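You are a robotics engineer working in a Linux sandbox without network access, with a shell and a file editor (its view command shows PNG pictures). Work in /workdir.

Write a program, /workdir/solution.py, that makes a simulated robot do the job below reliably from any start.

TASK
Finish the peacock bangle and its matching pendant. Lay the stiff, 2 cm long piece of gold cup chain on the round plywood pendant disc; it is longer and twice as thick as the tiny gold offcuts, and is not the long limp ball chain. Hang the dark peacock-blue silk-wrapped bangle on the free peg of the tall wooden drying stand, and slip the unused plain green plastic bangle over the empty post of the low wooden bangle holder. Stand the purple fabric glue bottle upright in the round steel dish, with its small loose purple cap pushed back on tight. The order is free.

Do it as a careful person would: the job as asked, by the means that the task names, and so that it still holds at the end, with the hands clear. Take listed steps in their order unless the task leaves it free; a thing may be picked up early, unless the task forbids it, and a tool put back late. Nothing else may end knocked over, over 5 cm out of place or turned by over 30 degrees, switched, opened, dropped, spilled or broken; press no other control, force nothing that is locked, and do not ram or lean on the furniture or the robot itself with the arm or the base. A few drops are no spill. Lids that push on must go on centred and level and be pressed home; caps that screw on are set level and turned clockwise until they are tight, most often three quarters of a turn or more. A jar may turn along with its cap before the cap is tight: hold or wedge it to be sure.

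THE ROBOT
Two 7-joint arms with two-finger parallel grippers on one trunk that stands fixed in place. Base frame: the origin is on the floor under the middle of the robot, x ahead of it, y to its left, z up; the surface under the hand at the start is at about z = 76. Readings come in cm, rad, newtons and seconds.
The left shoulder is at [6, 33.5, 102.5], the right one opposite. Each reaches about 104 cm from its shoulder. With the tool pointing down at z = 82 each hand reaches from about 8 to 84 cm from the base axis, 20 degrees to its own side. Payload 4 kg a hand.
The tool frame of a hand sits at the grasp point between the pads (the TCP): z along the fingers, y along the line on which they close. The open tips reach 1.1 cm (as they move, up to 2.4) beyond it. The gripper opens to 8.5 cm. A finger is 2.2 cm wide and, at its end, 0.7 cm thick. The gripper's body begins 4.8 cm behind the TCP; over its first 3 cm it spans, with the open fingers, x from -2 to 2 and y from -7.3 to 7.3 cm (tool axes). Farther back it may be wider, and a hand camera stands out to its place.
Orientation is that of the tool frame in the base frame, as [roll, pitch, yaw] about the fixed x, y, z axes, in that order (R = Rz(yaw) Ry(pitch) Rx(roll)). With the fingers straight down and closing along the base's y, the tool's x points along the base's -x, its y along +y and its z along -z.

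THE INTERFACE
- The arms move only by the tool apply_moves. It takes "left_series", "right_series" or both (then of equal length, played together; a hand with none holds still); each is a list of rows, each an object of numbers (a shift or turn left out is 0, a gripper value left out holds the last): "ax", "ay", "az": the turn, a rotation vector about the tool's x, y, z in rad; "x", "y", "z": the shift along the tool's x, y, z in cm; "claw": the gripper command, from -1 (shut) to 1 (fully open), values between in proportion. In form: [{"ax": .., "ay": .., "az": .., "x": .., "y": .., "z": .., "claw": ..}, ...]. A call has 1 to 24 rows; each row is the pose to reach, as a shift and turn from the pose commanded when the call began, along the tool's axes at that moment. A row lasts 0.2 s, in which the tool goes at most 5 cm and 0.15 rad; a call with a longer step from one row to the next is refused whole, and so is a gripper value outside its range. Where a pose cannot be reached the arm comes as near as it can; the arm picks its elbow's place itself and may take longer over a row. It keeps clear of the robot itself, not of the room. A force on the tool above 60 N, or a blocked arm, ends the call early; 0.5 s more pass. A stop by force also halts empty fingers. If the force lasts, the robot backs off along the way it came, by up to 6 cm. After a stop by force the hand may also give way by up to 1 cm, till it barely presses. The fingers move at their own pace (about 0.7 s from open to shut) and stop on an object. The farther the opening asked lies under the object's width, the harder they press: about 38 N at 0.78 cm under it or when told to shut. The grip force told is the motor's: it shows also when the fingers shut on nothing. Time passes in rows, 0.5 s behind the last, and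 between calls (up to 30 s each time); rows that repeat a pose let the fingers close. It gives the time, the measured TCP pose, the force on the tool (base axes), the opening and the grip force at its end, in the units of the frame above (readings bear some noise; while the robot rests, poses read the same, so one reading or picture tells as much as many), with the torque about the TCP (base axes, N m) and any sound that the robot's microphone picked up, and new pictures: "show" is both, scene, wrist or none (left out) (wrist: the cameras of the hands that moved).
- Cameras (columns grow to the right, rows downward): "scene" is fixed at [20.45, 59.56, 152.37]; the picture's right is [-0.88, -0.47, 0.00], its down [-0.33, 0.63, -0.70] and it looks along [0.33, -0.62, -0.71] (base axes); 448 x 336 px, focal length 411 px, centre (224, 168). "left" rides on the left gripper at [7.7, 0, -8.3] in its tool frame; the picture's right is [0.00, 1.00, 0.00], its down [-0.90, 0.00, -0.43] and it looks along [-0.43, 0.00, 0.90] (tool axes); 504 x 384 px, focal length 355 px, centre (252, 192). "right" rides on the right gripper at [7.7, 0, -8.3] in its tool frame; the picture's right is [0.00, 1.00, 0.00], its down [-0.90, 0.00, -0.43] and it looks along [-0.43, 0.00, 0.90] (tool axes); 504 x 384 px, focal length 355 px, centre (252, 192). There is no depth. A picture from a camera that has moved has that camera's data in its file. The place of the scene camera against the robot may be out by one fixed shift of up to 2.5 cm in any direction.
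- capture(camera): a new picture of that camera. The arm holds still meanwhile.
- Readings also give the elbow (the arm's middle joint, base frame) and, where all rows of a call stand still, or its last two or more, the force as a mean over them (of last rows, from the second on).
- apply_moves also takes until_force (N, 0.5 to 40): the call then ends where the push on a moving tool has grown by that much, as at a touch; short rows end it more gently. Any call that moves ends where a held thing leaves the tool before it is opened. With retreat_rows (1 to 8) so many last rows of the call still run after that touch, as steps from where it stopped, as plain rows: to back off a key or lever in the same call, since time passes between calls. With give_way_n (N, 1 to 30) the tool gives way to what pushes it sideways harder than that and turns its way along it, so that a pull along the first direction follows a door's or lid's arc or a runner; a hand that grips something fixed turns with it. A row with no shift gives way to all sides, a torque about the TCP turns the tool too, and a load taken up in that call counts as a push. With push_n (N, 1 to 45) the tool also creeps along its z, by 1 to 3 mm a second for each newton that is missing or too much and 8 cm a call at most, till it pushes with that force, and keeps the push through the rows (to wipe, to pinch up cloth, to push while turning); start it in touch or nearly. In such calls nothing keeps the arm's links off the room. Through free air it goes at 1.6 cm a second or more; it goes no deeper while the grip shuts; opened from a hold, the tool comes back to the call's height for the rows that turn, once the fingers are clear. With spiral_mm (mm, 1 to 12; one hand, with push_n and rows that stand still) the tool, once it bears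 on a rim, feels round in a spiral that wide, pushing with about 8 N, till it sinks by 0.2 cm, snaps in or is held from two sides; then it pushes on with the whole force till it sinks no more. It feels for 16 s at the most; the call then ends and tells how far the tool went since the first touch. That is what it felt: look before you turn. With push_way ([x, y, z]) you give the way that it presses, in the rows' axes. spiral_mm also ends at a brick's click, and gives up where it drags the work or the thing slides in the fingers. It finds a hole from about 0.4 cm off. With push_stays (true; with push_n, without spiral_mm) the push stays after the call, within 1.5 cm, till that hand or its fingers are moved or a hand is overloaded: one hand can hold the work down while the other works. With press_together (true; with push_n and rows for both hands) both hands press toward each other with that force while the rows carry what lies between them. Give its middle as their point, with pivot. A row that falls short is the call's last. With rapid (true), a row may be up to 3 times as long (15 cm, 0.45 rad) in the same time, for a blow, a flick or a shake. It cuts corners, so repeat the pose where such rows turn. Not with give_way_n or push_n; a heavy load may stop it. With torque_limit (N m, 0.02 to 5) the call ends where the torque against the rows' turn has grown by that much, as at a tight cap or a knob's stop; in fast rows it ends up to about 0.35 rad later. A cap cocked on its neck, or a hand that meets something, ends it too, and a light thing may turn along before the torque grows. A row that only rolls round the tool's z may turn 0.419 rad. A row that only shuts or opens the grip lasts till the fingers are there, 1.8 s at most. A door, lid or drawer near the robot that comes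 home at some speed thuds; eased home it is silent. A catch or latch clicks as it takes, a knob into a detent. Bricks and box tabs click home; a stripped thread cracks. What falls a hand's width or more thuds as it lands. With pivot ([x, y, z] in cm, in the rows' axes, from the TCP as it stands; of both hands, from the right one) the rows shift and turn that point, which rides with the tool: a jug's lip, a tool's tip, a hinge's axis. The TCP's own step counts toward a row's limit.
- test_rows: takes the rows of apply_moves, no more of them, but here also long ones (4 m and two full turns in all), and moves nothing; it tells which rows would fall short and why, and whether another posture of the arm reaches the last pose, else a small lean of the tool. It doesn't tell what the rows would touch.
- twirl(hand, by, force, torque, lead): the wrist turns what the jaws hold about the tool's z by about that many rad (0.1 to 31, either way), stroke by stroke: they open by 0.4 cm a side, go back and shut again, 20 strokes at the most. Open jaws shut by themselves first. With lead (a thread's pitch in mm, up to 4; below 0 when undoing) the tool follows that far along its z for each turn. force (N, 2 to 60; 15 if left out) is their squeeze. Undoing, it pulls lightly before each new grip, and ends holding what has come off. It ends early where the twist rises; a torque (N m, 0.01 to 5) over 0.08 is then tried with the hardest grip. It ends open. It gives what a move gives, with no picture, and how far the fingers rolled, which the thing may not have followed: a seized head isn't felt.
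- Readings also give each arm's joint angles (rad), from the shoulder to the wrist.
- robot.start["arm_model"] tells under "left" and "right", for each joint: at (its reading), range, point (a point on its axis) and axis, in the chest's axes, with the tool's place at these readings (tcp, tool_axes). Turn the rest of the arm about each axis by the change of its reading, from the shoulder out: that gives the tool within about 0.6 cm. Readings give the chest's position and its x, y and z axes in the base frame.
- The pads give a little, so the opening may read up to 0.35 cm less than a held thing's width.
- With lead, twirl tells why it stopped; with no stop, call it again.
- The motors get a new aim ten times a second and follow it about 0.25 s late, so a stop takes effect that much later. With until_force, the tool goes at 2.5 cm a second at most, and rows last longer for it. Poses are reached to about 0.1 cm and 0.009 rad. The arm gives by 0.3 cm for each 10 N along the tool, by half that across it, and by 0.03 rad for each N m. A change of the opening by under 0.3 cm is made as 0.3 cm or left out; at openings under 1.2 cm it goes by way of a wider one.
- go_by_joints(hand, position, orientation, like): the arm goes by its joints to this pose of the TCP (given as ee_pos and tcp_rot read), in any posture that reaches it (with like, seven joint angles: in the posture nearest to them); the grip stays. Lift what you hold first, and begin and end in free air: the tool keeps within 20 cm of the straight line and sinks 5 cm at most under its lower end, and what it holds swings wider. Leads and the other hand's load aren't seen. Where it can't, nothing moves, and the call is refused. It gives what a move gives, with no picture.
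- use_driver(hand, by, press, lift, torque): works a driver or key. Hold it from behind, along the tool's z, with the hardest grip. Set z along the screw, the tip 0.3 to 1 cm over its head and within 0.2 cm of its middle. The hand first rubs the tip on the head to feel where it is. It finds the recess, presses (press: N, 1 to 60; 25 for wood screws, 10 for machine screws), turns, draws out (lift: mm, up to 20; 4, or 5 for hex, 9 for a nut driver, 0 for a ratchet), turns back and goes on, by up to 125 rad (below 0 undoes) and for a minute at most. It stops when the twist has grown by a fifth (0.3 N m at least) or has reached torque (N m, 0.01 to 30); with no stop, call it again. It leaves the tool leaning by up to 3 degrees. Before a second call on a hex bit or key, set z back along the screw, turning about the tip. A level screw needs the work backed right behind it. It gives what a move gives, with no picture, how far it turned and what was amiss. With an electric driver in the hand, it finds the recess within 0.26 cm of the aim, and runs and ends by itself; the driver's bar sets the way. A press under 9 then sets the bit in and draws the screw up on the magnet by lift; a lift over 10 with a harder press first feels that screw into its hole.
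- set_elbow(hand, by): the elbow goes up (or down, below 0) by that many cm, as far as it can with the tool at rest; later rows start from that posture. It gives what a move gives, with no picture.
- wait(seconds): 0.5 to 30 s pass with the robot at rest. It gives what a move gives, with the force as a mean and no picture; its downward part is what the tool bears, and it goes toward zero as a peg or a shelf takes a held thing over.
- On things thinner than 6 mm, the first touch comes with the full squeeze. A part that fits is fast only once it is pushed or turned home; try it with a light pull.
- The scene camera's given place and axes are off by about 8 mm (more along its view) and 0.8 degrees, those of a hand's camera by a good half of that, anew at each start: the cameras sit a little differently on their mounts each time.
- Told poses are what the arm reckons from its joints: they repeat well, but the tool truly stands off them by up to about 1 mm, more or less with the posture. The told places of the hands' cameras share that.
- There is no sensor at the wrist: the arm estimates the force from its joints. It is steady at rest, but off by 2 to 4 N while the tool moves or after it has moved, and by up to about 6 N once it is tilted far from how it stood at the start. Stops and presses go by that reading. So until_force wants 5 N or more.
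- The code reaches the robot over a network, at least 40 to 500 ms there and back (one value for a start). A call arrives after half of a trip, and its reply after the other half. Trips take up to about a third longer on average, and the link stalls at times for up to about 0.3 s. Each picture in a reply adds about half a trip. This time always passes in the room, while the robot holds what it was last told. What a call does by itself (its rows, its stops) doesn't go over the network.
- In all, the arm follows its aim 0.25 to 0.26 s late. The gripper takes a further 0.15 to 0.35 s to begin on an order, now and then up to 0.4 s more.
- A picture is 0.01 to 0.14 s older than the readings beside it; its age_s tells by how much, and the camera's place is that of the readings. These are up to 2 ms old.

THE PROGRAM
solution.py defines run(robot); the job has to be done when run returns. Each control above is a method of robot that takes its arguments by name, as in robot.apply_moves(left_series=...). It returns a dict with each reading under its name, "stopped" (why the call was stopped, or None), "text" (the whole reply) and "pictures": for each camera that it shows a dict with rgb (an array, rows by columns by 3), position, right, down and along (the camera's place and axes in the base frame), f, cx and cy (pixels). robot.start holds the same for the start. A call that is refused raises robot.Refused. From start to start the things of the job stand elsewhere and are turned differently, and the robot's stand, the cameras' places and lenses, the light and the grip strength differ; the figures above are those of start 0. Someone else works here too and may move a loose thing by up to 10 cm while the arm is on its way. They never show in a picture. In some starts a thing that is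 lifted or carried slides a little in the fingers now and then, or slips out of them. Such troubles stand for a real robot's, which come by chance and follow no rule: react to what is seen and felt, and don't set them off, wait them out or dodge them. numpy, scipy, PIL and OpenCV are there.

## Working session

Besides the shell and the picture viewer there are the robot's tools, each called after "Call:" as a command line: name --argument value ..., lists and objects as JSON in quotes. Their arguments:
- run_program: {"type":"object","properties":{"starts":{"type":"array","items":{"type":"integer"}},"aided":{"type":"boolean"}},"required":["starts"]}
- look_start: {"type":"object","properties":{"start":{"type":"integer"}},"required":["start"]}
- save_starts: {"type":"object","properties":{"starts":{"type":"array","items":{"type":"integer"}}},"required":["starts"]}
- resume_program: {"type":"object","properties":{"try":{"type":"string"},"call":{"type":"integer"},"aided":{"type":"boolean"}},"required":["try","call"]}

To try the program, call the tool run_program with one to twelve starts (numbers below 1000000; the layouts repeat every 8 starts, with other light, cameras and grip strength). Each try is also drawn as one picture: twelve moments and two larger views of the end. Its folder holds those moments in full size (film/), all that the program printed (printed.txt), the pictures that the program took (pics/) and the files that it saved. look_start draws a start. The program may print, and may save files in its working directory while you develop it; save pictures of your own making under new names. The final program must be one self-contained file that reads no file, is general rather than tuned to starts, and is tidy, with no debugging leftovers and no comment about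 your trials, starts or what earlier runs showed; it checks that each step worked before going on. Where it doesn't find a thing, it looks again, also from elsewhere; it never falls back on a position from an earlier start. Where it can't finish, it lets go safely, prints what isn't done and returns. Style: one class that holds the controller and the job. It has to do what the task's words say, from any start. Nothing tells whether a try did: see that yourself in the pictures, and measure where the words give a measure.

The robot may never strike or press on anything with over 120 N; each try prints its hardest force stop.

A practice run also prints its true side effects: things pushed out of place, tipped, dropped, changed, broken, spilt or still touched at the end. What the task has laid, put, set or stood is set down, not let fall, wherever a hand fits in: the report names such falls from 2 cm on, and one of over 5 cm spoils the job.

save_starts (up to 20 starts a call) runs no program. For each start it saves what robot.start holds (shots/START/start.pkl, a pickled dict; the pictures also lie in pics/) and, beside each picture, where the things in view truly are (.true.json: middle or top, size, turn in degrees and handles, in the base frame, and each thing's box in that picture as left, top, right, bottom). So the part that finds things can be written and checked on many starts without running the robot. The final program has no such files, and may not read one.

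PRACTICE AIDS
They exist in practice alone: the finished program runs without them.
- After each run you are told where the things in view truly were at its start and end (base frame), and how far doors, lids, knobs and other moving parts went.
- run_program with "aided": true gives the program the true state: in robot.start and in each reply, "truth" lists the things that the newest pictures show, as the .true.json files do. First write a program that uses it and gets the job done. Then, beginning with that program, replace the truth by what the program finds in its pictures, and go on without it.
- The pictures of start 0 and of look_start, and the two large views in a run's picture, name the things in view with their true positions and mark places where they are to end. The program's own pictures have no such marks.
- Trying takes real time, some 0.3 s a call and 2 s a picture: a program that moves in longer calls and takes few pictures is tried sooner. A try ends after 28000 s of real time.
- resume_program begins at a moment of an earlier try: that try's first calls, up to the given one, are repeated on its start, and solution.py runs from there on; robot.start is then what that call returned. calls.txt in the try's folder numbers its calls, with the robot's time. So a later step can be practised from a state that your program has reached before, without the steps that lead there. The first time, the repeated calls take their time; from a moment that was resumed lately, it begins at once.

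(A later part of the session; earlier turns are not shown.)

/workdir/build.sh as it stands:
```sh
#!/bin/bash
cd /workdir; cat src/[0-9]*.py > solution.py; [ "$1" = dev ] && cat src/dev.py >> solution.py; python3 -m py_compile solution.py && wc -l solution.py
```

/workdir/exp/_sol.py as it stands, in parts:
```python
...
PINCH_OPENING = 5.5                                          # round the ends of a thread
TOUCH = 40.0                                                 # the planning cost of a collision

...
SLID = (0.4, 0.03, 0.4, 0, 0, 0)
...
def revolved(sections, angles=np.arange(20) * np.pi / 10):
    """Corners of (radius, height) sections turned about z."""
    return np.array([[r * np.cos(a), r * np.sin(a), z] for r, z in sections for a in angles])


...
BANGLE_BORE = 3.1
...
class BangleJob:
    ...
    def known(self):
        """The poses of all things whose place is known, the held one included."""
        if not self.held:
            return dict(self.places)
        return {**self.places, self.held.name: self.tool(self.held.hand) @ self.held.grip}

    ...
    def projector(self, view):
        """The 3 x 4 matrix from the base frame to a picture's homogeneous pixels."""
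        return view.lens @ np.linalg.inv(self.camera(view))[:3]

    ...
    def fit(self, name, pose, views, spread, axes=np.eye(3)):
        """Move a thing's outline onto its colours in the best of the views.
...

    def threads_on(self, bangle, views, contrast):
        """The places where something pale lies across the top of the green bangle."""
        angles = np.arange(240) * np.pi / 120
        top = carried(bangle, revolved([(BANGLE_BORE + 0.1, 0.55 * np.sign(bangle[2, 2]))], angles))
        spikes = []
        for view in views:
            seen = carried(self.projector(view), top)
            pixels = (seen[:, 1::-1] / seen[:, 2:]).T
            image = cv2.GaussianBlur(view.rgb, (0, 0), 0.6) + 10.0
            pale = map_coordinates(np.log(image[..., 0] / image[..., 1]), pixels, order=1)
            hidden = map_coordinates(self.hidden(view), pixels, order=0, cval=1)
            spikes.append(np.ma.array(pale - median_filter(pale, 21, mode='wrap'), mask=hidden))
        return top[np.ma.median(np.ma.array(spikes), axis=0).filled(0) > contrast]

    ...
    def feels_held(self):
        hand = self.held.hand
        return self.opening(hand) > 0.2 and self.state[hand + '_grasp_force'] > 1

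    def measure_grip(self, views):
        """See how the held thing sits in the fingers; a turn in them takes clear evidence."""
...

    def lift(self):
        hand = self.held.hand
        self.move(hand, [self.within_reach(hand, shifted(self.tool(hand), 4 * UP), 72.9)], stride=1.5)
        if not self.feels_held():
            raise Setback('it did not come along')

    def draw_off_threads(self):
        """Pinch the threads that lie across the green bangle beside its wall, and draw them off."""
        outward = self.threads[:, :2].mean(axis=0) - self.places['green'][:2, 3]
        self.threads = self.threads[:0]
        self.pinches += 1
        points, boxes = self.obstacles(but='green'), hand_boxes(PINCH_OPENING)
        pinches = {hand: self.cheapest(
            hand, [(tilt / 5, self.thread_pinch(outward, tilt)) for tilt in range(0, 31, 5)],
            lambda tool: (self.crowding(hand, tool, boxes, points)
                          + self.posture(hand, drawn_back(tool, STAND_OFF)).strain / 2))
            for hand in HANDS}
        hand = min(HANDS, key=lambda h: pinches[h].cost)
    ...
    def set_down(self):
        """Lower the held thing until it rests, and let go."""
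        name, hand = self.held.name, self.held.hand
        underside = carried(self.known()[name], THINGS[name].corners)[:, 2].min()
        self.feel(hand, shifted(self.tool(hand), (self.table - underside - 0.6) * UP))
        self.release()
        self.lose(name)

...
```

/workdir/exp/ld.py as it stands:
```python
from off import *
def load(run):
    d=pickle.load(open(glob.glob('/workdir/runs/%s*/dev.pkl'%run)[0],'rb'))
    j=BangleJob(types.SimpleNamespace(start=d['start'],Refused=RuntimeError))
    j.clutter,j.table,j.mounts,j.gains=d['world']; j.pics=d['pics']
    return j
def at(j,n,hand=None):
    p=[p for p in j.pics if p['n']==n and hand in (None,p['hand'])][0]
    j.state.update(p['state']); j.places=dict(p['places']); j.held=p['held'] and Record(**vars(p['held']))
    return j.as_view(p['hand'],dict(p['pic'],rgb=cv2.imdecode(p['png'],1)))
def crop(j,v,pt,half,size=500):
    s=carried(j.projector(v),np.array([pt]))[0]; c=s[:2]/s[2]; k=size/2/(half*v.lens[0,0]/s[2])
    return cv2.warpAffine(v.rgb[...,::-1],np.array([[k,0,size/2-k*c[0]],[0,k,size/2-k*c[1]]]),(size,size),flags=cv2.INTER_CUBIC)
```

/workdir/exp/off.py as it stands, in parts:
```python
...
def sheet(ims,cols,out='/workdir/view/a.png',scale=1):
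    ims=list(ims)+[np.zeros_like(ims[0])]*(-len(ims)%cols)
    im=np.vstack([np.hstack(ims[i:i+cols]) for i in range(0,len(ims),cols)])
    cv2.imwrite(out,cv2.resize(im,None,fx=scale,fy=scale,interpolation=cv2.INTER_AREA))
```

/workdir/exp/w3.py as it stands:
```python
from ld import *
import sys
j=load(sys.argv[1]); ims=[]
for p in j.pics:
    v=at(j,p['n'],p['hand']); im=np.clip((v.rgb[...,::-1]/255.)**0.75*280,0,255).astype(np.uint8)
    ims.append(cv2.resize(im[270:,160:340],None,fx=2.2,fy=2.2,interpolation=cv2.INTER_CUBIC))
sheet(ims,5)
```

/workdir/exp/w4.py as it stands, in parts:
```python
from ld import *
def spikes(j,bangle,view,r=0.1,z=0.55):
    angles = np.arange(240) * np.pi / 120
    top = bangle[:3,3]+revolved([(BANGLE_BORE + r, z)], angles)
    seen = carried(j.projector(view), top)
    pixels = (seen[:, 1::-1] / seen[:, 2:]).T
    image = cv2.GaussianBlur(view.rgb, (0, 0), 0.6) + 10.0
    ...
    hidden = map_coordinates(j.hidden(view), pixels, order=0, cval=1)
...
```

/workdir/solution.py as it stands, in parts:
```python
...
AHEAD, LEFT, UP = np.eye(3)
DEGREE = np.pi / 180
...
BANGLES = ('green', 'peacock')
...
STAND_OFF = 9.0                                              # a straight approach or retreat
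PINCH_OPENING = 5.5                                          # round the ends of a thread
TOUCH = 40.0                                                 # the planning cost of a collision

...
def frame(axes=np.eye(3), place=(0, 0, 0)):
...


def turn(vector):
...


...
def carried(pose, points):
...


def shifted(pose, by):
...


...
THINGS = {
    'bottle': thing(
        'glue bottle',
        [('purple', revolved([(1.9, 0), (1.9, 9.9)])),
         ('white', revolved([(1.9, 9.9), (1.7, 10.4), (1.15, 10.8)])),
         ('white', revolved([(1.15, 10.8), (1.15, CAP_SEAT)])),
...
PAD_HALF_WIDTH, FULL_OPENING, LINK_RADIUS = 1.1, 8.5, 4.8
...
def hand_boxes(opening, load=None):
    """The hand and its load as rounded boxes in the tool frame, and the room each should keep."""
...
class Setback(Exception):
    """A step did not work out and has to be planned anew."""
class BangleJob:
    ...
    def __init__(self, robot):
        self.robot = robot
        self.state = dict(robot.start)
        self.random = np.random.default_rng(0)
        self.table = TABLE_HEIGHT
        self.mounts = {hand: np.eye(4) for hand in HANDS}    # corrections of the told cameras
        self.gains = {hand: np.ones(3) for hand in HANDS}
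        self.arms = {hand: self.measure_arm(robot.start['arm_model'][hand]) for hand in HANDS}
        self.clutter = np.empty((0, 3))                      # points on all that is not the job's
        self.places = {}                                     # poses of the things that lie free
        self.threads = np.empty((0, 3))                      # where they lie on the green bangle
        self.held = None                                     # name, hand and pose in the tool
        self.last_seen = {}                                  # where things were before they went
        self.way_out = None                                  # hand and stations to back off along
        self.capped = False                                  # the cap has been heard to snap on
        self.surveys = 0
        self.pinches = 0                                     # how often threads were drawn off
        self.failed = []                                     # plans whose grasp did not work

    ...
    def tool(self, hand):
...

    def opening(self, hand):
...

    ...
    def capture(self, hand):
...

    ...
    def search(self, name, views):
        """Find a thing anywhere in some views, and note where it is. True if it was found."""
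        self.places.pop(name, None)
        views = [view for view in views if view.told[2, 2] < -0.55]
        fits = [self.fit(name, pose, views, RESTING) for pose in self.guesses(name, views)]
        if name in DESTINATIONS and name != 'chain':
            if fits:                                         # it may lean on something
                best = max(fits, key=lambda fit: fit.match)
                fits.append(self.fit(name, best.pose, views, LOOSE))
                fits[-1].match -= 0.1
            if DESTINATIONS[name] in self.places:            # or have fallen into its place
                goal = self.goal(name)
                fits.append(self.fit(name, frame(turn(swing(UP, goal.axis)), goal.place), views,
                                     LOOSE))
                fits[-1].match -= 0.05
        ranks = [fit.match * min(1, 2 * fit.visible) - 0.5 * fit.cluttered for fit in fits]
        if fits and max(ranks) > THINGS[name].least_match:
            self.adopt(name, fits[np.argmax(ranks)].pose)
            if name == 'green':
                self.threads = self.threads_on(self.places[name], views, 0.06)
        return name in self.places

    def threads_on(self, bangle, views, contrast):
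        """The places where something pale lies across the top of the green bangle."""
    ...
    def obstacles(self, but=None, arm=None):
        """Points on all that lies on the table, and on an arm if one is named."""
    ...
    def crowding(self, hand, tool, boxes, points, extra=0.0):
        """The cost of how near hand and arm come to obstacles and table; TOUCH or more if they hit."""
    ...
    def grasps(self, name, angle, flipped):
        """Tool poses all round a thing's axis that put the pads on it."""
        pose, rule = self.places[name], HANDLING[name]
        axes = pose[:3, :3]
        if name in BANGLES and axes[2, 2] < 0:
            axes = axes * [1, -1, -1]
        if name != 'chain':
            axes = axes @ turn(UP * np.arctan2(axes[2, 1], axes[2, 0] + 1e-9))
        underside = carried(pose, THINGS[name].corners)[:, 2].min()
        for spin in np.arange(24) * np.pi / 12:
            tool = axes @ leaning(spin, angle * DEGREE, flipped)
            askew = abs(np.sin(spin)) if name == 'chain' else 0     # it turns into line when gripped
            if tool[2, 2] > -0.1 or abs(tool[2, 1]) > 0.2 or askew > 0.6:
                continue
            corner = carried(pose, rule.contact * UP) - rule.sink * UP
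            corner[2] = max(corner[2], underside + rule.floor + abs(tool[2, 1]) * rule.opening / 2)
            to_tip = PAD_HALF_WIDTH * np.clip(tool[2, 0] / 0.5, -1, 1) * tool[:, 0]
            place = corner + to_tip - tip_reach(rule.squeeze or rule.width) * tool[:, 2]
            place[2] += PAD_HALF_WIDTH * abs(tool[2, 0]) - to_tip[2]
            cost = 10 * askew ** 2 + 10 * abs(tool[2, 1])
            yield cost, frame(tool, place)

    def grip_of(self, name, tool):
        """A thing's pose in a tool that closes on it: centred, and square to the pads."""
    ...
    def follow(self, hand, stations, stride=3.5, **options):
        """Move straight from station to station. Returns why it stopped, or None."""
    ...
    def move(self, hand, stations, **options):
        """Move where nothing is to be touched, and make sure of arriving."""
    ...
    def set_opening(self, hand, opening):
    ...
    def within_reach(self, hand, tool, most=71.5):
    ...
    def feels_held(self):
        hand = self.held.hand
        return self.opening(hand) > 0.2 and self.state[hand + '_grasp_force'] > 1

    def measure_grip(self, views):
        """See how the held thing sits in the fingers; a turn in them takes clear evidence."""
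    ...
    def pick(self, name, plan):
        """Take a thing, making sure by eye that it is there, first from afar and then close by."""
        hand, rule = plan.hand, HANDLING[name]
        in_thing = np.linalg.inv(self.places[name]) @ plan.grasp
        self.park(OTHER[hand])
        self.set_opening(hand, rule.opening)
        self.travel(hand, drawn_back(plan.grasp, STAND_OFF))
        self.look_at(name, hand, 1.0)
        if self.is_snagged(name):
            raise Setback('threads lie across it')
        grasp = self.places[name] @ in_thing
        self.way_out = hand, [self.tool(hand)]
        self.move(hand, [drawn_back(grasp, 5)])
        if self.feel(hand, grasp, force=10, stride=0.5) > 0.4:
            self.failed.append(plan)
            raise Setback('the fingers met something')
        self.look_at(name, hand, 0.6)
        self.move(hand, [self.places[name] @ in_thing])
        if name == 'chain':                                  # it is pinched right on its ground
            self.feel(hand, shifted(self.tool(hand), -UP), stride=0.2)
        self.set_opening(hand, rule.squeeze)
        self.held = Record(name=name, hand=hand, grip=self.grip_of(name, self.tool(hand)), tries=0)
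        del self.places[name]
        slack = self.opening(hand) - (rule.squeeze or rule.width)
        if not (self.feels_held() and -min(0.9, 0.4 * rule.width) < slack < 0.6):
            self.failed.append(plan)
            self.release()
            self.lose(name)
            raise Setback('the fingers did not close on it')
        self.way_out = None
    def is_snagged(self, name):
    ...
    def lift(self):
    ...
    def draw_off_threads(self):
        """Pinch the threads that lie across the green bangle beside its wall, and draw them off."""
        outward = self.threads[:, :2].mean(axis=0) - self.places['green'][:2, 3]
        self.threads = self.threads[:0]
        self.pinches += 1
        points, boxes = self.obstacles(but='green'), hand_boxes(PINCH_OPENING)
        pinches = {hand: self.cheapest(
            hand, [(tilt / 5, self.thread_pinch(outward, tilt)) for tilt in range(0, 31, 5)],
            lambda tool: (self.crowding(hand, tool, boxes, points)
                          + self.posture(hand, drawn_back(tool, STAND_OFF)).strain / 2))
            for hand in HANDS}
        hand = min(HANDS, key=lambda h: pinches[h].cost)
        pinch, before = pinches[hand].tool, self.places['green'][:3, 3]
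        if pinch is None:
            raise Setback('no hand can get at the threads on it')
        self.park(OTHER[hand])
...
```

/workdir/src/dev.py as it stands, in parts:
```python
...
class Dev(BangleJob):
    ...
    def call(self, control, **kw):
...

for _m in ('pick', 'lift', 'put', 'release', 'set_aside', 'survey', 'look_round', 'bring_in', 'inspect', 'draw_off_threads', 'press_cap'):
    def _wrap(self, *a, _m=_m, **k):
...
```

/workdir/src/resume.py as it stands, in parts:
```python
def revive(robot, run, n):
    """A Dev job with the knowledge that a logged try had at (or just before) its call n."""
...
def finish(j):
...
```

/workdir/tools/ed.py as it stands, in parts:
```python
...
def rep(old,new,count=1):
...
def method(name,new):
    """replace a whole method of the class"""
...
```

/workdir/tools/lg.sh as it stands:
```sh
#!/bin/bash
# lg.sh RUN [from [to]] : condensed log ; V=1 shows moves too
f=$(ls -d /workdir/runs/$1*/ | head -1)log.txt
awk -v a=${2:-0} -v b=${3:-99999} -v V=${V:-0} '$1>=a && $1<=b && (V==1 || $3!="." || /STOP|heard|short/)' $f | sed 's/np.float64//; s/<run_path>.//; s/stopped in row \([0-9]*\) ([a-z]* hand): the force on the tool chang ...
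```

Call:
resume_program --try "013_start10" --call 173

```text
start 10: the program ran to its end; ended at 290 s after 10 calls; force stops 0; side effects: thread wisp was pushed out of place; bangle green is still touched; picture: runs/016_start10/film.png
truly, at the start (base frame, cm): gold cup chain middle [47.8, -2.8, 76.2], turned 99.0 degrees; plywood pendant disc middle [45.4, 12.5, 76.1], turned -112.0 degrees; peacock silk bangle middle [80.1, 14.2, 76.6], turned -90.0 degrees; drying peg top [55.0, -30.5, 92.7], turned -90.0 degrees; plastic bangle middle [78.5, -5.4, 76.6], turned -90.0 degrees; front bangle post top [52.4, 31.0, 77.4], turned -90.0 degrees; fabric glue bottle middle [73.2, 0.3, 77.9], turned 94.0 degrees; steel dish middle [96.0, -11.2, 77.6], turned 163.0 degrees; beaded silk bangle middle [53.2, -19.5, 89.7], turned -90.0 degrees; beaded silk bangle middle [55.6, -19.5, 89.7], turned -90.0 degrees; beaded silk bangle middle [58.0, -19.5, 89.7], turned -90.0 degrees; drying stand middle [56.0, -25.0, 84.7], turned -90.0 degrees; plastic bangle middle [61.5, 31.1, 82.9], turned -18.0 degrees; plastic bangle middle [61.7, 30.8, 81.7], turned -36.0 degrees; plastic bangle middle [61.6, 31.0, 80.5], turned -54.0 degrees; glue cap middle [57.0, 1.0, 77.5], turned -90.0 degrees
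truly, at the end (base frame, cm): plywood pendant disc middle [45.4, 12.5, 76.1], turned -112.0 degrees; peacock silk bangle middle [80.1, 14.2, 76.6], turned -90.0 degrees; drying peg top [55.0, -30.5, 92.7], turned -90.0 degrees; plastic bangle middle [75.7, 0.7, 85.7], turned -90.0 degrees; front bangle post top [52.4, 31.0, 77.4], turned -90.0 degrees; fabric glue bottle middle [95.9, -10.9, 84.0], turned -90.0 degrees; steel dish middle [96.0, -11.2, 77.6], turned 163.0 degrees; thread wisp middle [72.9, 2.3, 85.0]; silk thread spool middle [85.3, -2.0, 77.4], turned 167.0 degrees; gold ball chain middle [77.3, 10.1, 76.1]; silver thread end middle [84.2, 5.3, 76.0]; green stone strip middle [83.1, 9.3, 76.1], turned -164.0 degrees; pearl bead chain middle [72.9, 12.4, 76.1]; silk thread spool middle [89.0, 0.1, 77.4], turned 165.0 degrees; teal thread end middle [88.7, -3.7, 76.1]; gold chain offcut middle [76.3, 15.2, 76.1], turned -90.0 degrees
```

```bash
cd /workdir; cd exp; sed -i 's/im\[100:,130:380\],None,fx=1.6,fy=1.6/im[270:,160:340],None,fx=2.2,fy=2.2/' w3.py; python3 w3.py 016_start10
```

```text
(no output)
```

View /workdir/view/a.png

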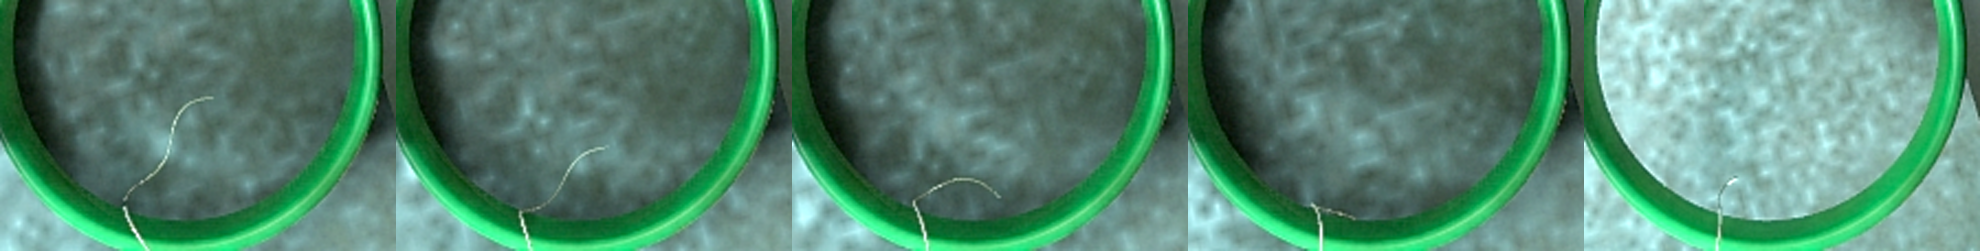

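```bash
cd /workdir; cat > exp/w5.py <<'E'
from ld import *
ims=[]
for run in ('010_start8','011_start8','012_start8'):
    j=load(run)
    ns=[(p['n'],p['hand']) for p in j.pics if (p['held'] and p['held'].name=='green')]
    prev=[(p['n'],p['hand']) for p in j.pics if p['n']<ns[0][0]][-1:]
    print(run,prev,ns)
    L=prev+ns[:6]
    for n,h in L:
        v=at(j,n,h); im=np.clip((v.rgb[...,::-1]/255.)**0.75*280,0,255).astype(np.uint8)
        ims.append(cv2.resize(im[230:,150:350],None,fx=1.4,fy=1.4,interpolation=cv2.INTER_CUBIC))
    ims+=[ims[0]*0]*(7-len(L))
sheet(ims,7)
E
cd exp; python3 w5.py
```

```text
010_start8 [(115, 'right')] [(119, 'right'), (126, 'left'), (127, 'right')]
011_start8 [(135, 'right')] [(139, 'right'), (146, 'left'), (147, 'right')]
012_start8 [(135, 'right')] [(139, 'right'), (142, 'right'), (145, 'right'), (148, 'right'), (151, 'right'), (154, 'right'), (156, 'right'), (158, 'right')]
```

View /workdir/view/a.png

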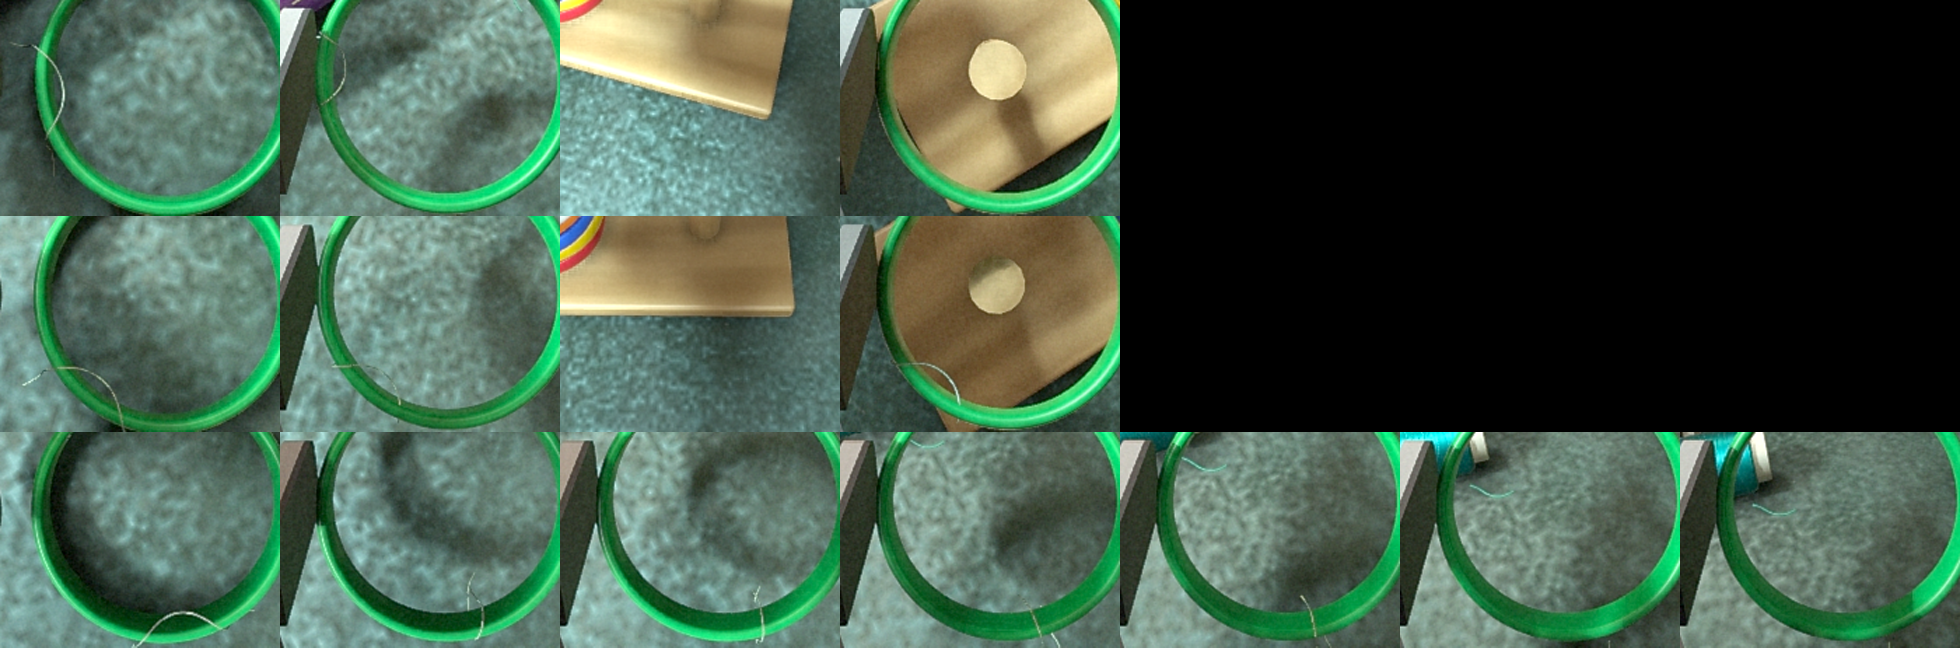

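```bash
cd /workdir; cat > exp/x1.py <<'E'


def run(robot):
    run_, n, tip, drag = open('/workdir/exp/x1.txt').read().split(); n = int(n); tip = float(tip); drag = float(drag)
    j = revive(robot, run_, n)
    try:
        h = 'right'
        ring = j.places['green']; w = np.array([np.cos(158 * DEGREE), np.sin(158 * DEGREE), 0])
        for o in (7.6, 7.25, 6.9, 6.55, 0):
            j.set_opening(h, o); j.capture(h)
        j.held = Record(name='green', hand=h, grip=j.grip_of('green', j.tool(h)), tries=0); del j.places['green']
        T = j.tool(h)
        foot = ring[:3, 3] + 3.3 * w - 0.6 * UP
        def P(a, d):
            R = turn(np.cross(UP, w) * a * DEGREE)
            top = foot + 1.2 * UP
            pose = frame(R, foot - R @ foot)
            back = (carried(pose, top) - top) @ w
            return shifted(pose @ T, -(d + back) * w + 0.05 * UP)
        if tip: j.move(h, [P(a, 0) for a in np.linspace(0, tip, 4)[1:]], stride=0.5); j.capture(h)
        for d in (drag / 3, drag * 2 / 3, drag):
            j.move(h, [P(tip, d)], stride=0.3); j.capture(h)
        j.move(h, [shifted(T, 5 * UP)]); j.capture(h)
        j.move(h, [shifted(j.tool(h), 4 * UP - 3 * AHEAD + 6 * LEFT)])
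    finally:
        finish(j)
E
echo "013_start10 172 0 2.4" > exp/x1.txt; ./build.sh dev; cat src/resume.py exp/x1.py >> solution.py; python3 -c "import solution"
```

```text
1536 solution.py
```

Call:
resume_program --try "013_start10" --call 172

```text
start 10: the program ran to its end; ended at 296 s after 19 calls; force stops 0; side effects: thread wisp was pushed out of place; bangle green is still touched; picture: runs/017_start10/film.png
truly, at the start (base frame, cm): gold cup chain middle [47.8, -2.8, 76.2], turned 99.0 degrees; plywood pendant disc middle [45.4, 12.5, 76.1], turned -112.0 degrees; peacock silk bangle middle [80.1, 14.2, 76.6], turned -90.0 degrees; drying peg top [55.0, -30.5, 92.7], turned -90.0 degrees; plastic bangle middle [78.5, -5.4, 76.6], turned -90.0 degrees; front bangle post top [52.4, 31.0, 77.4], turned -90.0 degrees; fabric glue bottle middle [73.2, 0.3, 77.9], turned 94.0 degrees; steel dish middle [96.0, -11.2, 77.6], turned 163.0 degrees; beaded silk bangle middle [53.2, -19.5, 89.7], turned -90.0 degrees; beaded silk bangle middle [55.6, -19.5, 89.7], turned -90.0 degrees; beaded silk bangle middle [58.0, -19.5, 89.7], turned -90.0 degrees; drying stand middle [56.0, -25.0, 84.7], turned -90.0 degrees; plastic bangle middle [61.5, 31.1, 82.9], turned -18.0 degrees; plastic bangle middle [61.7, 30.8, 81.7], turned -36.0 degrees; plastic bangle middle [61.6, 31.0, 80.5], turned -54.0 degrees; glue cap middle [57.0, 1.0, 77.5], turned -90.0 degrees
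truly, at the end (base frame, cm): plywood pendant disc middle [45.4, 12.5, 76.1], turned -112.0 degrees; peacock silk bangle middle [80.1, 14.2, 76.6], turned -90.0 degrees; drying peg top [55.0, -30.5, 92.7], turned -90.0 degrees; plastic bangle middle [75.7, 0.7, 85.7], turned -90.0 degrees; front bangle post top [52.4, 31.0, 77.4], turned -90.0 degrees; fabric glue bottle middle [95.9, -10.9, 84.0], turned -90.0 degrees; steel dish middle [96.0, -11.2, 77.6], turned 163.0 degrees; thread wisp middle [72.6, 1.5, 85.6]; silk thread spool middle [85.3, -2.0, 77.4], turned 167.0 degrees; gold ball chain middle [77.3, 10.1, 76.1]; silver thread end middle [84.2, 5.3, 76.0]; green stone strip middle [83.1, 9.3, 76.1], turned -164.0 degrees; pearl bead chain middle [72.9, 12.4, 76.1]; silk thread spool middle [89.0, 0.1, 77.4], turned 165.0 degrees; teal thread end middle [88.7, -3.7, 76.1]; gold chain offcut middle [76.3, 15.2, 76.1], turned -90.0 degrees
truly, parts that move: tweezer leg turns from 0 (shut) to 5 (open) degrees: -0 at the start, -0 to -0 on the way, -0 at the end
```

```bash
cd /workdir; V=1 tools/lg.sh 017_start10 | cut -c1-80;  cd exp; python3 w3.py 017_start10
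```

```text
173 280 . r 1 [78.53 -5.33 78.22] hd-15 t35 w7.67 g0.0 F [0 0 -1] q [0.6 1.1 0.1
175 282 . r 1 [78.53 -5.34 78.21] hd-15 t35 w7.29 g0.0 F [0 0 0] q [0.6 1.1 0.1 
177 283 . r 1 [78.53 -5.33 78.21] hd-15 t35 w6.97 g0.0 F [0 0 0] q [0.6 1.1 0.1 
179 285 . r 1 [78.53 -5.33 78.22] hd-15 t35 w6.83 g17.6 F [0 0 0] q [0.6 1.1 0.1
181 286 . r 1 [78.53 -5.34 78.23] hd-15 t35 w6.83 g31.1 F [0 0 0] q [0.6 1.1 0.1
183 288 . r 5 [79.28 -5.6 78.22] hd-15 t35 w6.83 g31.1 F [-1 2 -1] q [0.5 1.1 0.
185 290 . r 5 [79.99 -6.01 78.31] hd-15 t35 w6.83 g31.2 F [-1 2 -2] q [0.5 1.1 0
187 292 . r 5 [80.75 -6.22 78.24] hd-15 t35 w6.83 g31.3 F [-1 1 -1] q [0.5 1.2 0
189 294 . r 4 [78.58 -5.28 83.33] hd-15 t35 w6.83 g30.8 F [0 -2 1] q [0.5 1. 0. 
191 296 . r 5 [75.59 0.7 87.29] hd-15 t35 w6.83 g30.7 F [2 0 0] q [0.6 1. -0. 0.
```

View /workdir/view/a.png

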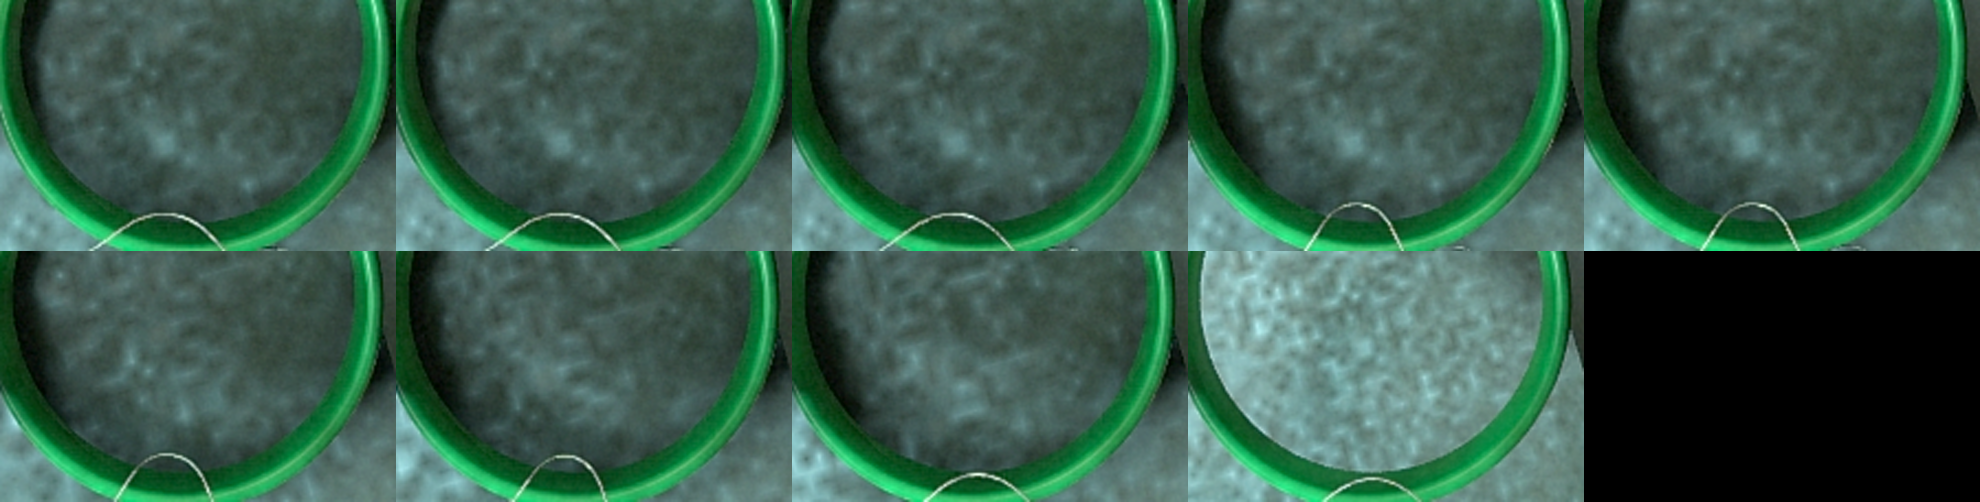

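```bash
cd /workdir; cat > /tmp/e.py <<'E'
import sys; sys.path.insert(0,'tools')
from ed import *
method('thread_pinch','')
method('is_snagged','')
rep("""PINCH_OPENING = 5.5                                          # round the ends of a thread
""","")
rep("""        self.pinches = 0                                     # how often threads were drawn off
""","""        self.sheddings = 0                                   # how often it was tipped to shed them
""")
rep("""            if self.is_snagged(name):
                self.draw_off_threads()
                return
""","")
rep("""        if self.is_snagged(name):
            raise Setback('threads lie across it')
""","")
rep("""            yield cost, frame(tool, place)
""","""            if name == 'green' and len(self.threads):        # these are tipped off under the hand
                side = self.threads.mean(axis=0) - pose[:3, 3]
                cost += 3 * (np.linalg.norm(side[:2]) + side @ axes @ turn(UP * spin)[:, 0])
            yield cost, frame(tool, place)
""")
rep("""        self.set_opening(hand, rule.squeeze)
        self.held =""","""        gently = rule.width + np.array([0.92, 0.6, 0.28, -0.04, -0.36]) if name in BANGLES else []
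        self.set_opening(hand, *gently, rule.squeeze)
        self.held =""")
method('set_opening','''
    def set_opening(self, hand, *openings):
        rows = [{'claw': float(2 * opening / FULL_OPENING - 1)} for opening in openings]
        self.call('apply_moves', **{hand + '_series': rows})
''')
rep("""        if name == 'green':
            self.threads = self.threads_on(self.places[name], [view], 0.25)
        middles""","""        if name == 'green' and not len(self.threads):
            self.threads = self.threads_on(self.places[name], [view], 0.25)
        middles""")
rep("""        hand = self.held.hand
        self.move(hand, [self.within_reach(hand, shifted(self.tool(hand), 4 * UP), 72.9)]""","""        hand = self.held.hand
        if self.held.name == 'green' and len(self.threads):
            self.shed_threads()
        self.move(hand, [self.within_reach(hand, shifted(self.tool(hand), 4 * UP), 72.9)]""")
method('draw_off_threads','''
    def shed_threads(self):
        """Tip the bangle just over its place, so that the threads on it slide off and stay there."""
        hand, spot = self.held.hand, self.threads.mean(axis=0)
        level, points = self.tool(hand), self.obstacles()
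        in_tool = carried(np.linalg.inv(level), spot)
        boxes = hand_boxes(self.opening(hand), carried(self.held.grip, THINGS['green'].corners))
        stations = []
        for angle in np.linspace(0, 88 * DEGREE - np.arccos(-level[2, 2]), 6):
            axes = level[:3, :3] @ turn(LEFT * np.copysign(angle, level[2, 0]))
            poses = [frame(axes, spot + rise * UP - axes @ in_tool) for rise in np.arange(0.5, 8, 0.5)]
            costs = [0.2 * i + self.crowding(hand, pose, boxes, points) for i, pose in enumerate(poses)]
            if min(costs) >= TOUCH:
                break
            stations.append(poses[np.argmin(costs)])
        for s in stations:
            self.follow(hand, [s], stride=1); self.capture(hand)
        self.call('wait', seconds=2)
        self.move(hand, stations[:0:-1] + [shifted(level, 2 * UP)], stride=1)
        self.capture(hand)
''')
E
python3 /tmp/e.py; sed -i "s/'draw_off_threads'/'shed_threads'/" src/dev.py
cat > exp/x1.py <<'E'


def run(robot):
    run_, n = open('/workdir/exp/x1.txt').read().split(); n = int(n)
    j = revive(robot, run_, n)
    try:
        h = 'right'
        ring = j.places['green']
        j.set_opening(h, *(6.8 + np.array([0.92, 0.6, 0.28, -0.04, -0.36])), 0); j.capture(h)
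        j.threads = np.array([ring[:3, 3] + 3.2 * np.array([np.cos(157 * DEGREE), np.sin(157 * DEGREE), 0]) + 0.55 * UP])
        j.held = Record(name='green', hand=h, grip=j.grip_of('green', j.tool(h)), tries=0); del j.places['green']
        j.lift(); j.capture(h)
        j.move(h, [shifted(j.tool(h), 4 * UP - 3 * AHEAD + 6 * LEFT)]); j.capture(h)
    finally:
        finish(j)
E
echo "013_start10 172" > exp/x1.txt; ./build.sh dev; cat src/resume.py exp/x1.py >> solution.py; python3 -c "import solution"
```

```text
1514 solution.py
```

Call:
resume_program --try "013_start10" --call 172

```text
start 10: the program ran to its end; ended at 302 s after 21 calls; force stops 0; side effects: bangle green is still touched; picture: runs/018_start10/film.png
truly, at the start (base frame, cm): gold cup chain middle [47.8, -2.8, 76.2], turned 99.0 degrees; plywood pendant disc middle [45.4, 12.5, 76.1], turned -112.0 degrees; peacock silk bangle middle [80.1, 14.2, 76.6], turned -90.0 degrees; drying peg top [55.0, -30.5, 92.7], turned -90.0 degrees; plastic bangle middle [78.5, -5.4, 76.6], turned -90.0 degrees; front bangle post top [52.4, 31.0, 77.4], turned -90.0 degrees; fabric glue bottle middle [73.2, 0.3, 77.9], turned 94.0 degrees; steel dish middle [96.0, -11.2, 77.6], turned 163.0 degrees; beaded silk bangle middle [53.2, -19.5, 89.7], turned -90.0 degrees; beaded silk bangle middle [55.6, -19.5, 89.7], turned -90.0 degrees; beaded silk bangle middle [58.0, -19.5, 89.7], turned -90.0 degrees; drying stand middle [56.0, -25.0, 84.7], turned -90.0 degrees; plastic bangle middle [61.5, 31.1, 82.9], turned -18.0 degrees; plastic bangle middle [61.7, 30.8, 81.7], turned -36.0 degrees; plastic bangle middle [61.6, 31.0, 80.5], turned -54.0 degrees; glue cap middle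 [57.0, 1.0, 77.5], turned -90.0 degrees
truly, at the end (base frame, cm): plywood pendant disc middle [45.4, 12.5, 76.1], turned -112.0 degrees; peacock silk bangle middle [80.1, 14.2, 76.6], turned -90.0 degrees; drying peg top [55.0, -30.5, 92.7], turned -90.0 degrees; plastic bangle middle [75.6, 0.7, 86.6], turned -90.0 degrees; front bangle post top [52.4, 31.0, 77.4], turned -90.0 degrees; fabric glue bottle middle [95.9, -10.9, 84.0], turned -90.0 degrees; steel dish middle [96.0, -11.2, 77.6], turned 163.0 degrees; silk thread spool middle [85.3, -2.0, 77.4], turned 166.0 degrees; gold ball chain middle [77.3, 10.1, 76.1]; silver thread end middle [84.2, 5.3, 76.0]; gold chain offcut middle [82.2, 9.6, 76.1], turned -90.0 degrees; green stone strip middle [83.1, 9.3, 76.1], turned -164.0 degrees; pearl bead chain middle [72.9, 12.4, 76.1]; silk thread spool middle [89.0, 0.1, 77.4], turned 165.0 degrees; teal thread end middle [88.7, -3.7, 76.1]; gold chain offcut middle [76.3, 15.2, 76.1], turned -90.0 degrees
truly, parts that move: tweezer leg turns from 0 (shut) to 5 (open) degrees: -0 at the start, -0 to -0 on the way, -0 at the end
```

```bash
cd /workdir; V=1 tools/lg.sh 018_start10 | cut -c1-120;  cd exp; python3 w3.py 018_start10
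```

```text
173 281 . r 6 [78.52 -5.3 78.24] hd-15 t35 w6.83 g30.7 F [0 0 -1] q [0.6 1.1 0.1 1. -2.5 -0.6 1.9] e121 
174 281 == lift 
174 281 == shed_threads 
175 283 . r 3 [78.54 -5.33 78.74] hd-15 t35 w6.83 g30.7 F [0 -1 -2] q [0.6 1.1 0.1 1. -2.5 -0.6 1.9] e121 
177 284 . r 4 [78.29 -5.23 79.25] hd-15 t45 w6.83 g30.6 F [0 -1 0] q [0.7 1.1 0.3 1.2 -2.3 -0.5 1.6] e121 
179 286 . r 4 [77.84 -5.14 79.77] hd-15 t56 w6.83 g30.6 F [1 -2 0] q [1. 1.2 0.7 1.3 -2.2 -0.3 1.2] e117 
181 288 . r 4 [77.49 -5.03 80.09] hd-15 t67 w6.83 g30.4 F [2 0 -2] q [1.2 1.4 1. 1.4 -2.3 -0.2 0.9] e108 
183 290 . r 4 [76.95 -4.89 80.93] hd-15 t77 w6.83 g30.6 F [3 1 -2] q [1.3 1.6 1.2 1.4 -2.3 -0.2 0.7] e99 
185 291 . r 4 [76.41 -4.75 82.62] hd-15 t88 w6.83 g30.7 F [3 -2 -3] q [1.3 1.8 1.3 1.4 -2.3 -0.3 0.6] e93 
188 298 . r 13 [78.55 -5.32 80.28] hd-15 t36 w6.83 g30.4 F [2 0 0] q [0.5 1.1 0. 1. -2.4 -0.7 1.9] e122 
190 299 . r 5 [78.53 -5.25 84.27] hd-15 t36 w6.83 g31.2 F [0 -1 0] q [0.5 1. -0. 1. -2.5 -0.7 1.9] e124 
192 301 . r 5 [75.53 0.72 88.2] hd-15 t36 w6.83 g31.4 F [2 -1 0] q [0.6 1. -0. 1. -2.5 -0.9 1.9] e125 
```

View /workdir/view/a.png

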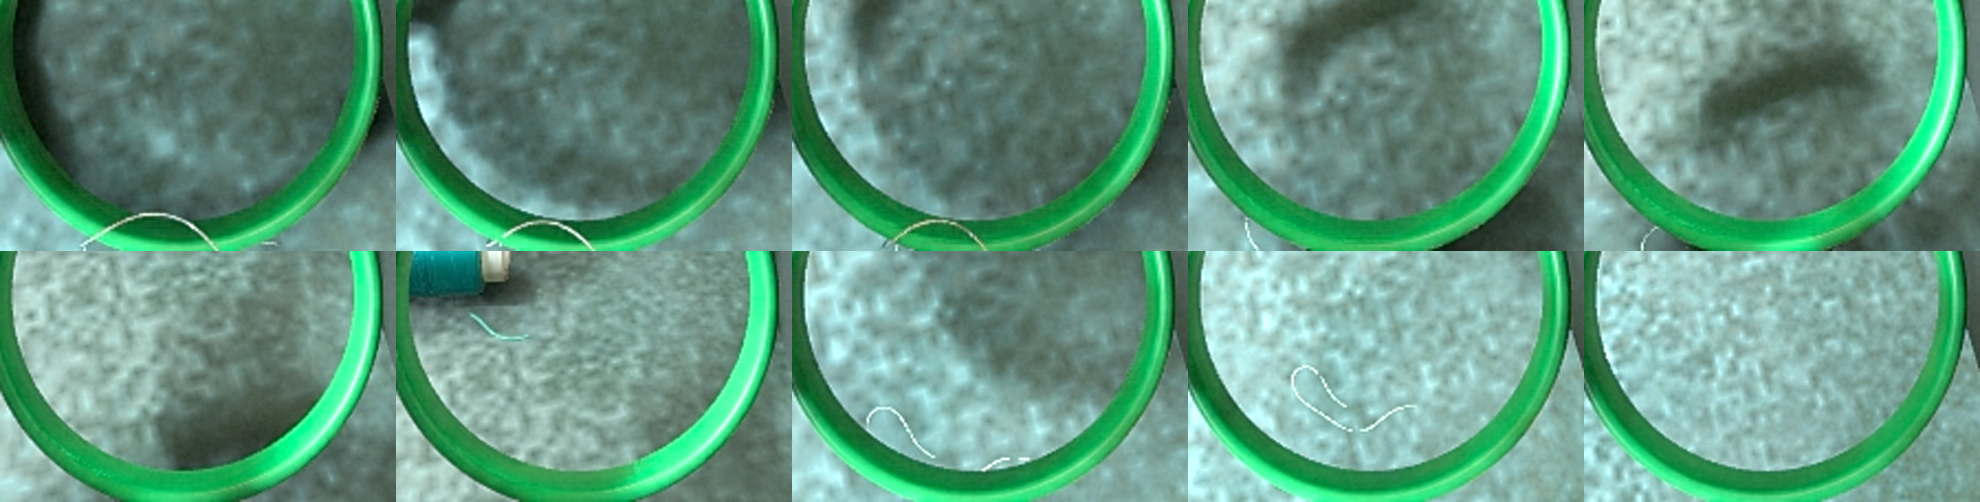

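```bash
cd /workdir; cat > exp/w6.py <<'E'
from ld import *
exec(open('w4.py').read().split('for run in')[0].split('import *')[1])
for run,n,pos in (('013_start10',179,1),('014_start10',183,1),('016_start10',182,1),('017_start10',190,1),('012_start8',139,1),('011_start8',139,1),('018_start10',189,0),('018_start10',191,0),('013_start9',248,0),('013_start12',305,0),('012_start8',156,0)):
    j=load(run); n=min((p['n'] for p in j.pics),key=lambda m:abs(m-n))
    v=at(j,n); T=j.tool('right'); f=j.fit('green',T@j.held.grip,[v],SLID,T[:3,:3]); P=f.pose
    def sp(r,z):
        angles = np.arange(240) * np.pi / 120
        top = carried(P,revolved([(BANGLE_BORE + r, z)], angles))
        seen = carried(j.projector(v), top); pixels = (seen[:, 1::-1] / seen[:, 2:]).T
        image = cv2.GaussianBlur(v.rgb, (0, 0), 0.6) + 10.0
        pale = map_coordinates(np.log(image[..., 0] / image[..., 1]), pixels, order=1,mode='nearest')
        hidden = map_coordinates(j.hidden(v), pixels, order=0, cval=1)
        s=np.where(hidden,0,pale - median_filter(pale, 21, mode='wrap')); i=s.argmax()
        return '%.2f@%3d'%(s[i],i*1.5)
    print(run,n,pos,'m%.2f'%f.match,[sp(r,z) for r,z in ((0.1,0.55),(0.05,0.4),(0.05,0.2),(0.1,0.3),(0.1,0))])
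E
cd exp; python3 w6.py
```

```text
013_start10 179 1 m0.78 ['0.24@ 60', '0.82@348', '1.47@348', '0.70@348', '1.50@348']
014_start10 183 1 m0.80 ['0.73@ 30', '0.49@ 30', '0.68@ 30', '0.46@ 30', '0.77@ 30']
016_start10 182 1 m0.79 ['0.17@340', '1.00@345', '1.73@345', '0.83@345', '1.73@345']
017_start10 190 1 m0.79 ['0.28@295', '0.70@346', '1.10@348', '0.76@346', '1.21@348']
012_start8 139 1 m0.82 ['0.15@108', '0.61@ 16', '1.61@ 16', '0.59@ 16', '1.40@ 16']
011_start8 139 1 m0.82 ['0.67@306', '0.73@307', '0.90@307', '0.76@306', '0.76@307']
018_start10 189 0 m0.80 ['0.15@342', '0.20@241', '0.18@193', '0.17@241', '0.21@103']
018_start10 191 0 m0.79 ['0.24@340', '0.18@282', '0.19@193', '0.22@282', '0.16@249']
013_start9 248 0 m0.80 ['0.12@ 58', '0.16@175', '0.17@196', '0.10@174', '0.16@ 58']
013_start12 305 0 m0.77 ['0.17@ 52', '0.13@253', '0.29@ 34', '0.20@279', '0.18@ 34']
012_start8 156 0 m0.82 ['0.23@249', '0.23@261', '0.22@249', '0.20@157', '0.23@262']
```

```bash
cd /workdir; cat > /tmp/e.py <<'E'
import sys; sys.path.insert(0,'tools')
from ed import *
rep("""        for s in stations:
            self.follow(hand, [s], stride=1); self.capture(hand)
        self.call('wait', seconds=2)
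        self.move(hand, stations[:0:-1] + [shifted(level, 2 * UP)], stride=1)
        self.capture(hand)
""","""        self.follow(hand, stations, stride=0.7)
        self.call('wait', seconds=2)
        self.move(hand, stations[:0:-1] + [shifted(level, 2 * UP)], stride=1)
""")
rep("88 * DEGREE - np","84 * DEGREE - np")
method('lift','''
    def lift(self):
        """Raise the held thing a little; the green bangle must leave behind what lay across it."""
        name, hand = self.held.name, self.held.hand
        if name == 'green' and len(self.threads):
            self.shed_threads()
        self.move(hand, [self.within_reach(hand, shifted(self.tool(hand), 4 * UP), 72.9)], stride=1.5)
        if not self.feels_held():
            raise Setback('it did not come along')
        if name == 'green' and self.snags < 3:
            views = [self.capture(hand)]
            self.measure_grip(views)
            if len(self.threads_on(self.known()[name], views, 0.45, height=0.2)):
                self.snags += 1
                self.set_down()
                raise Setback('a thread hangs on it')
''')
rep("""        self.sheddings = 0                                   # how often it was tipped to shed them
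""","""        self.snags = 0                                       # how often one came up with it
""")
rep("""    def threads_on(self, bangle, views, contrast):
        \"\"\"The places where something pale lies across the top of the green bangle.\"\"\"
        angles = np.arange(240) * np.pi / 120
        top = carried(bangle, revolved([(BANGLE_BORE + 0.1, 0.55 * np.sign(bangle[2, 2]))], angles))
""","""    def threads_on(self, bangle, views, contrast, height=0.55):
        \"\"\"The places where something pale lies across the green bangle's wall.\"\"\"
        section = BANGLE_BORE + 0.08, height * np.sign(bangle[2, 2])
        top = carried(bangle, revolved([section], np.arange(240) * np.pi / 120))
""")
rep("""        gently = rule.width + np.array([0.92, 0.6, 0.28, -0.04, -0.36]) if name in BANGLES else []
        self.set_opening(hand, *gently, rule.squeeze)
""","""        gently = name in BANGLES and not (name == 'green' and self.snags)  # a jolt may free a thread
        self.set_opening(hand, *(rule.width + CREEP if gently else ()), rule.squeeze)
""")
rep("""TOUCH = 40.0 ""","""CREEP = np.array([0.92, 0.6, 0.28, -0.04, -0.36])            # openings past a width, to shut softly
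TOUCH = 40.0 """)
E
python3 /tmp/e.py
./build.sh dev; python3 -c "import solution"
```

```text
1521 solution.py
```

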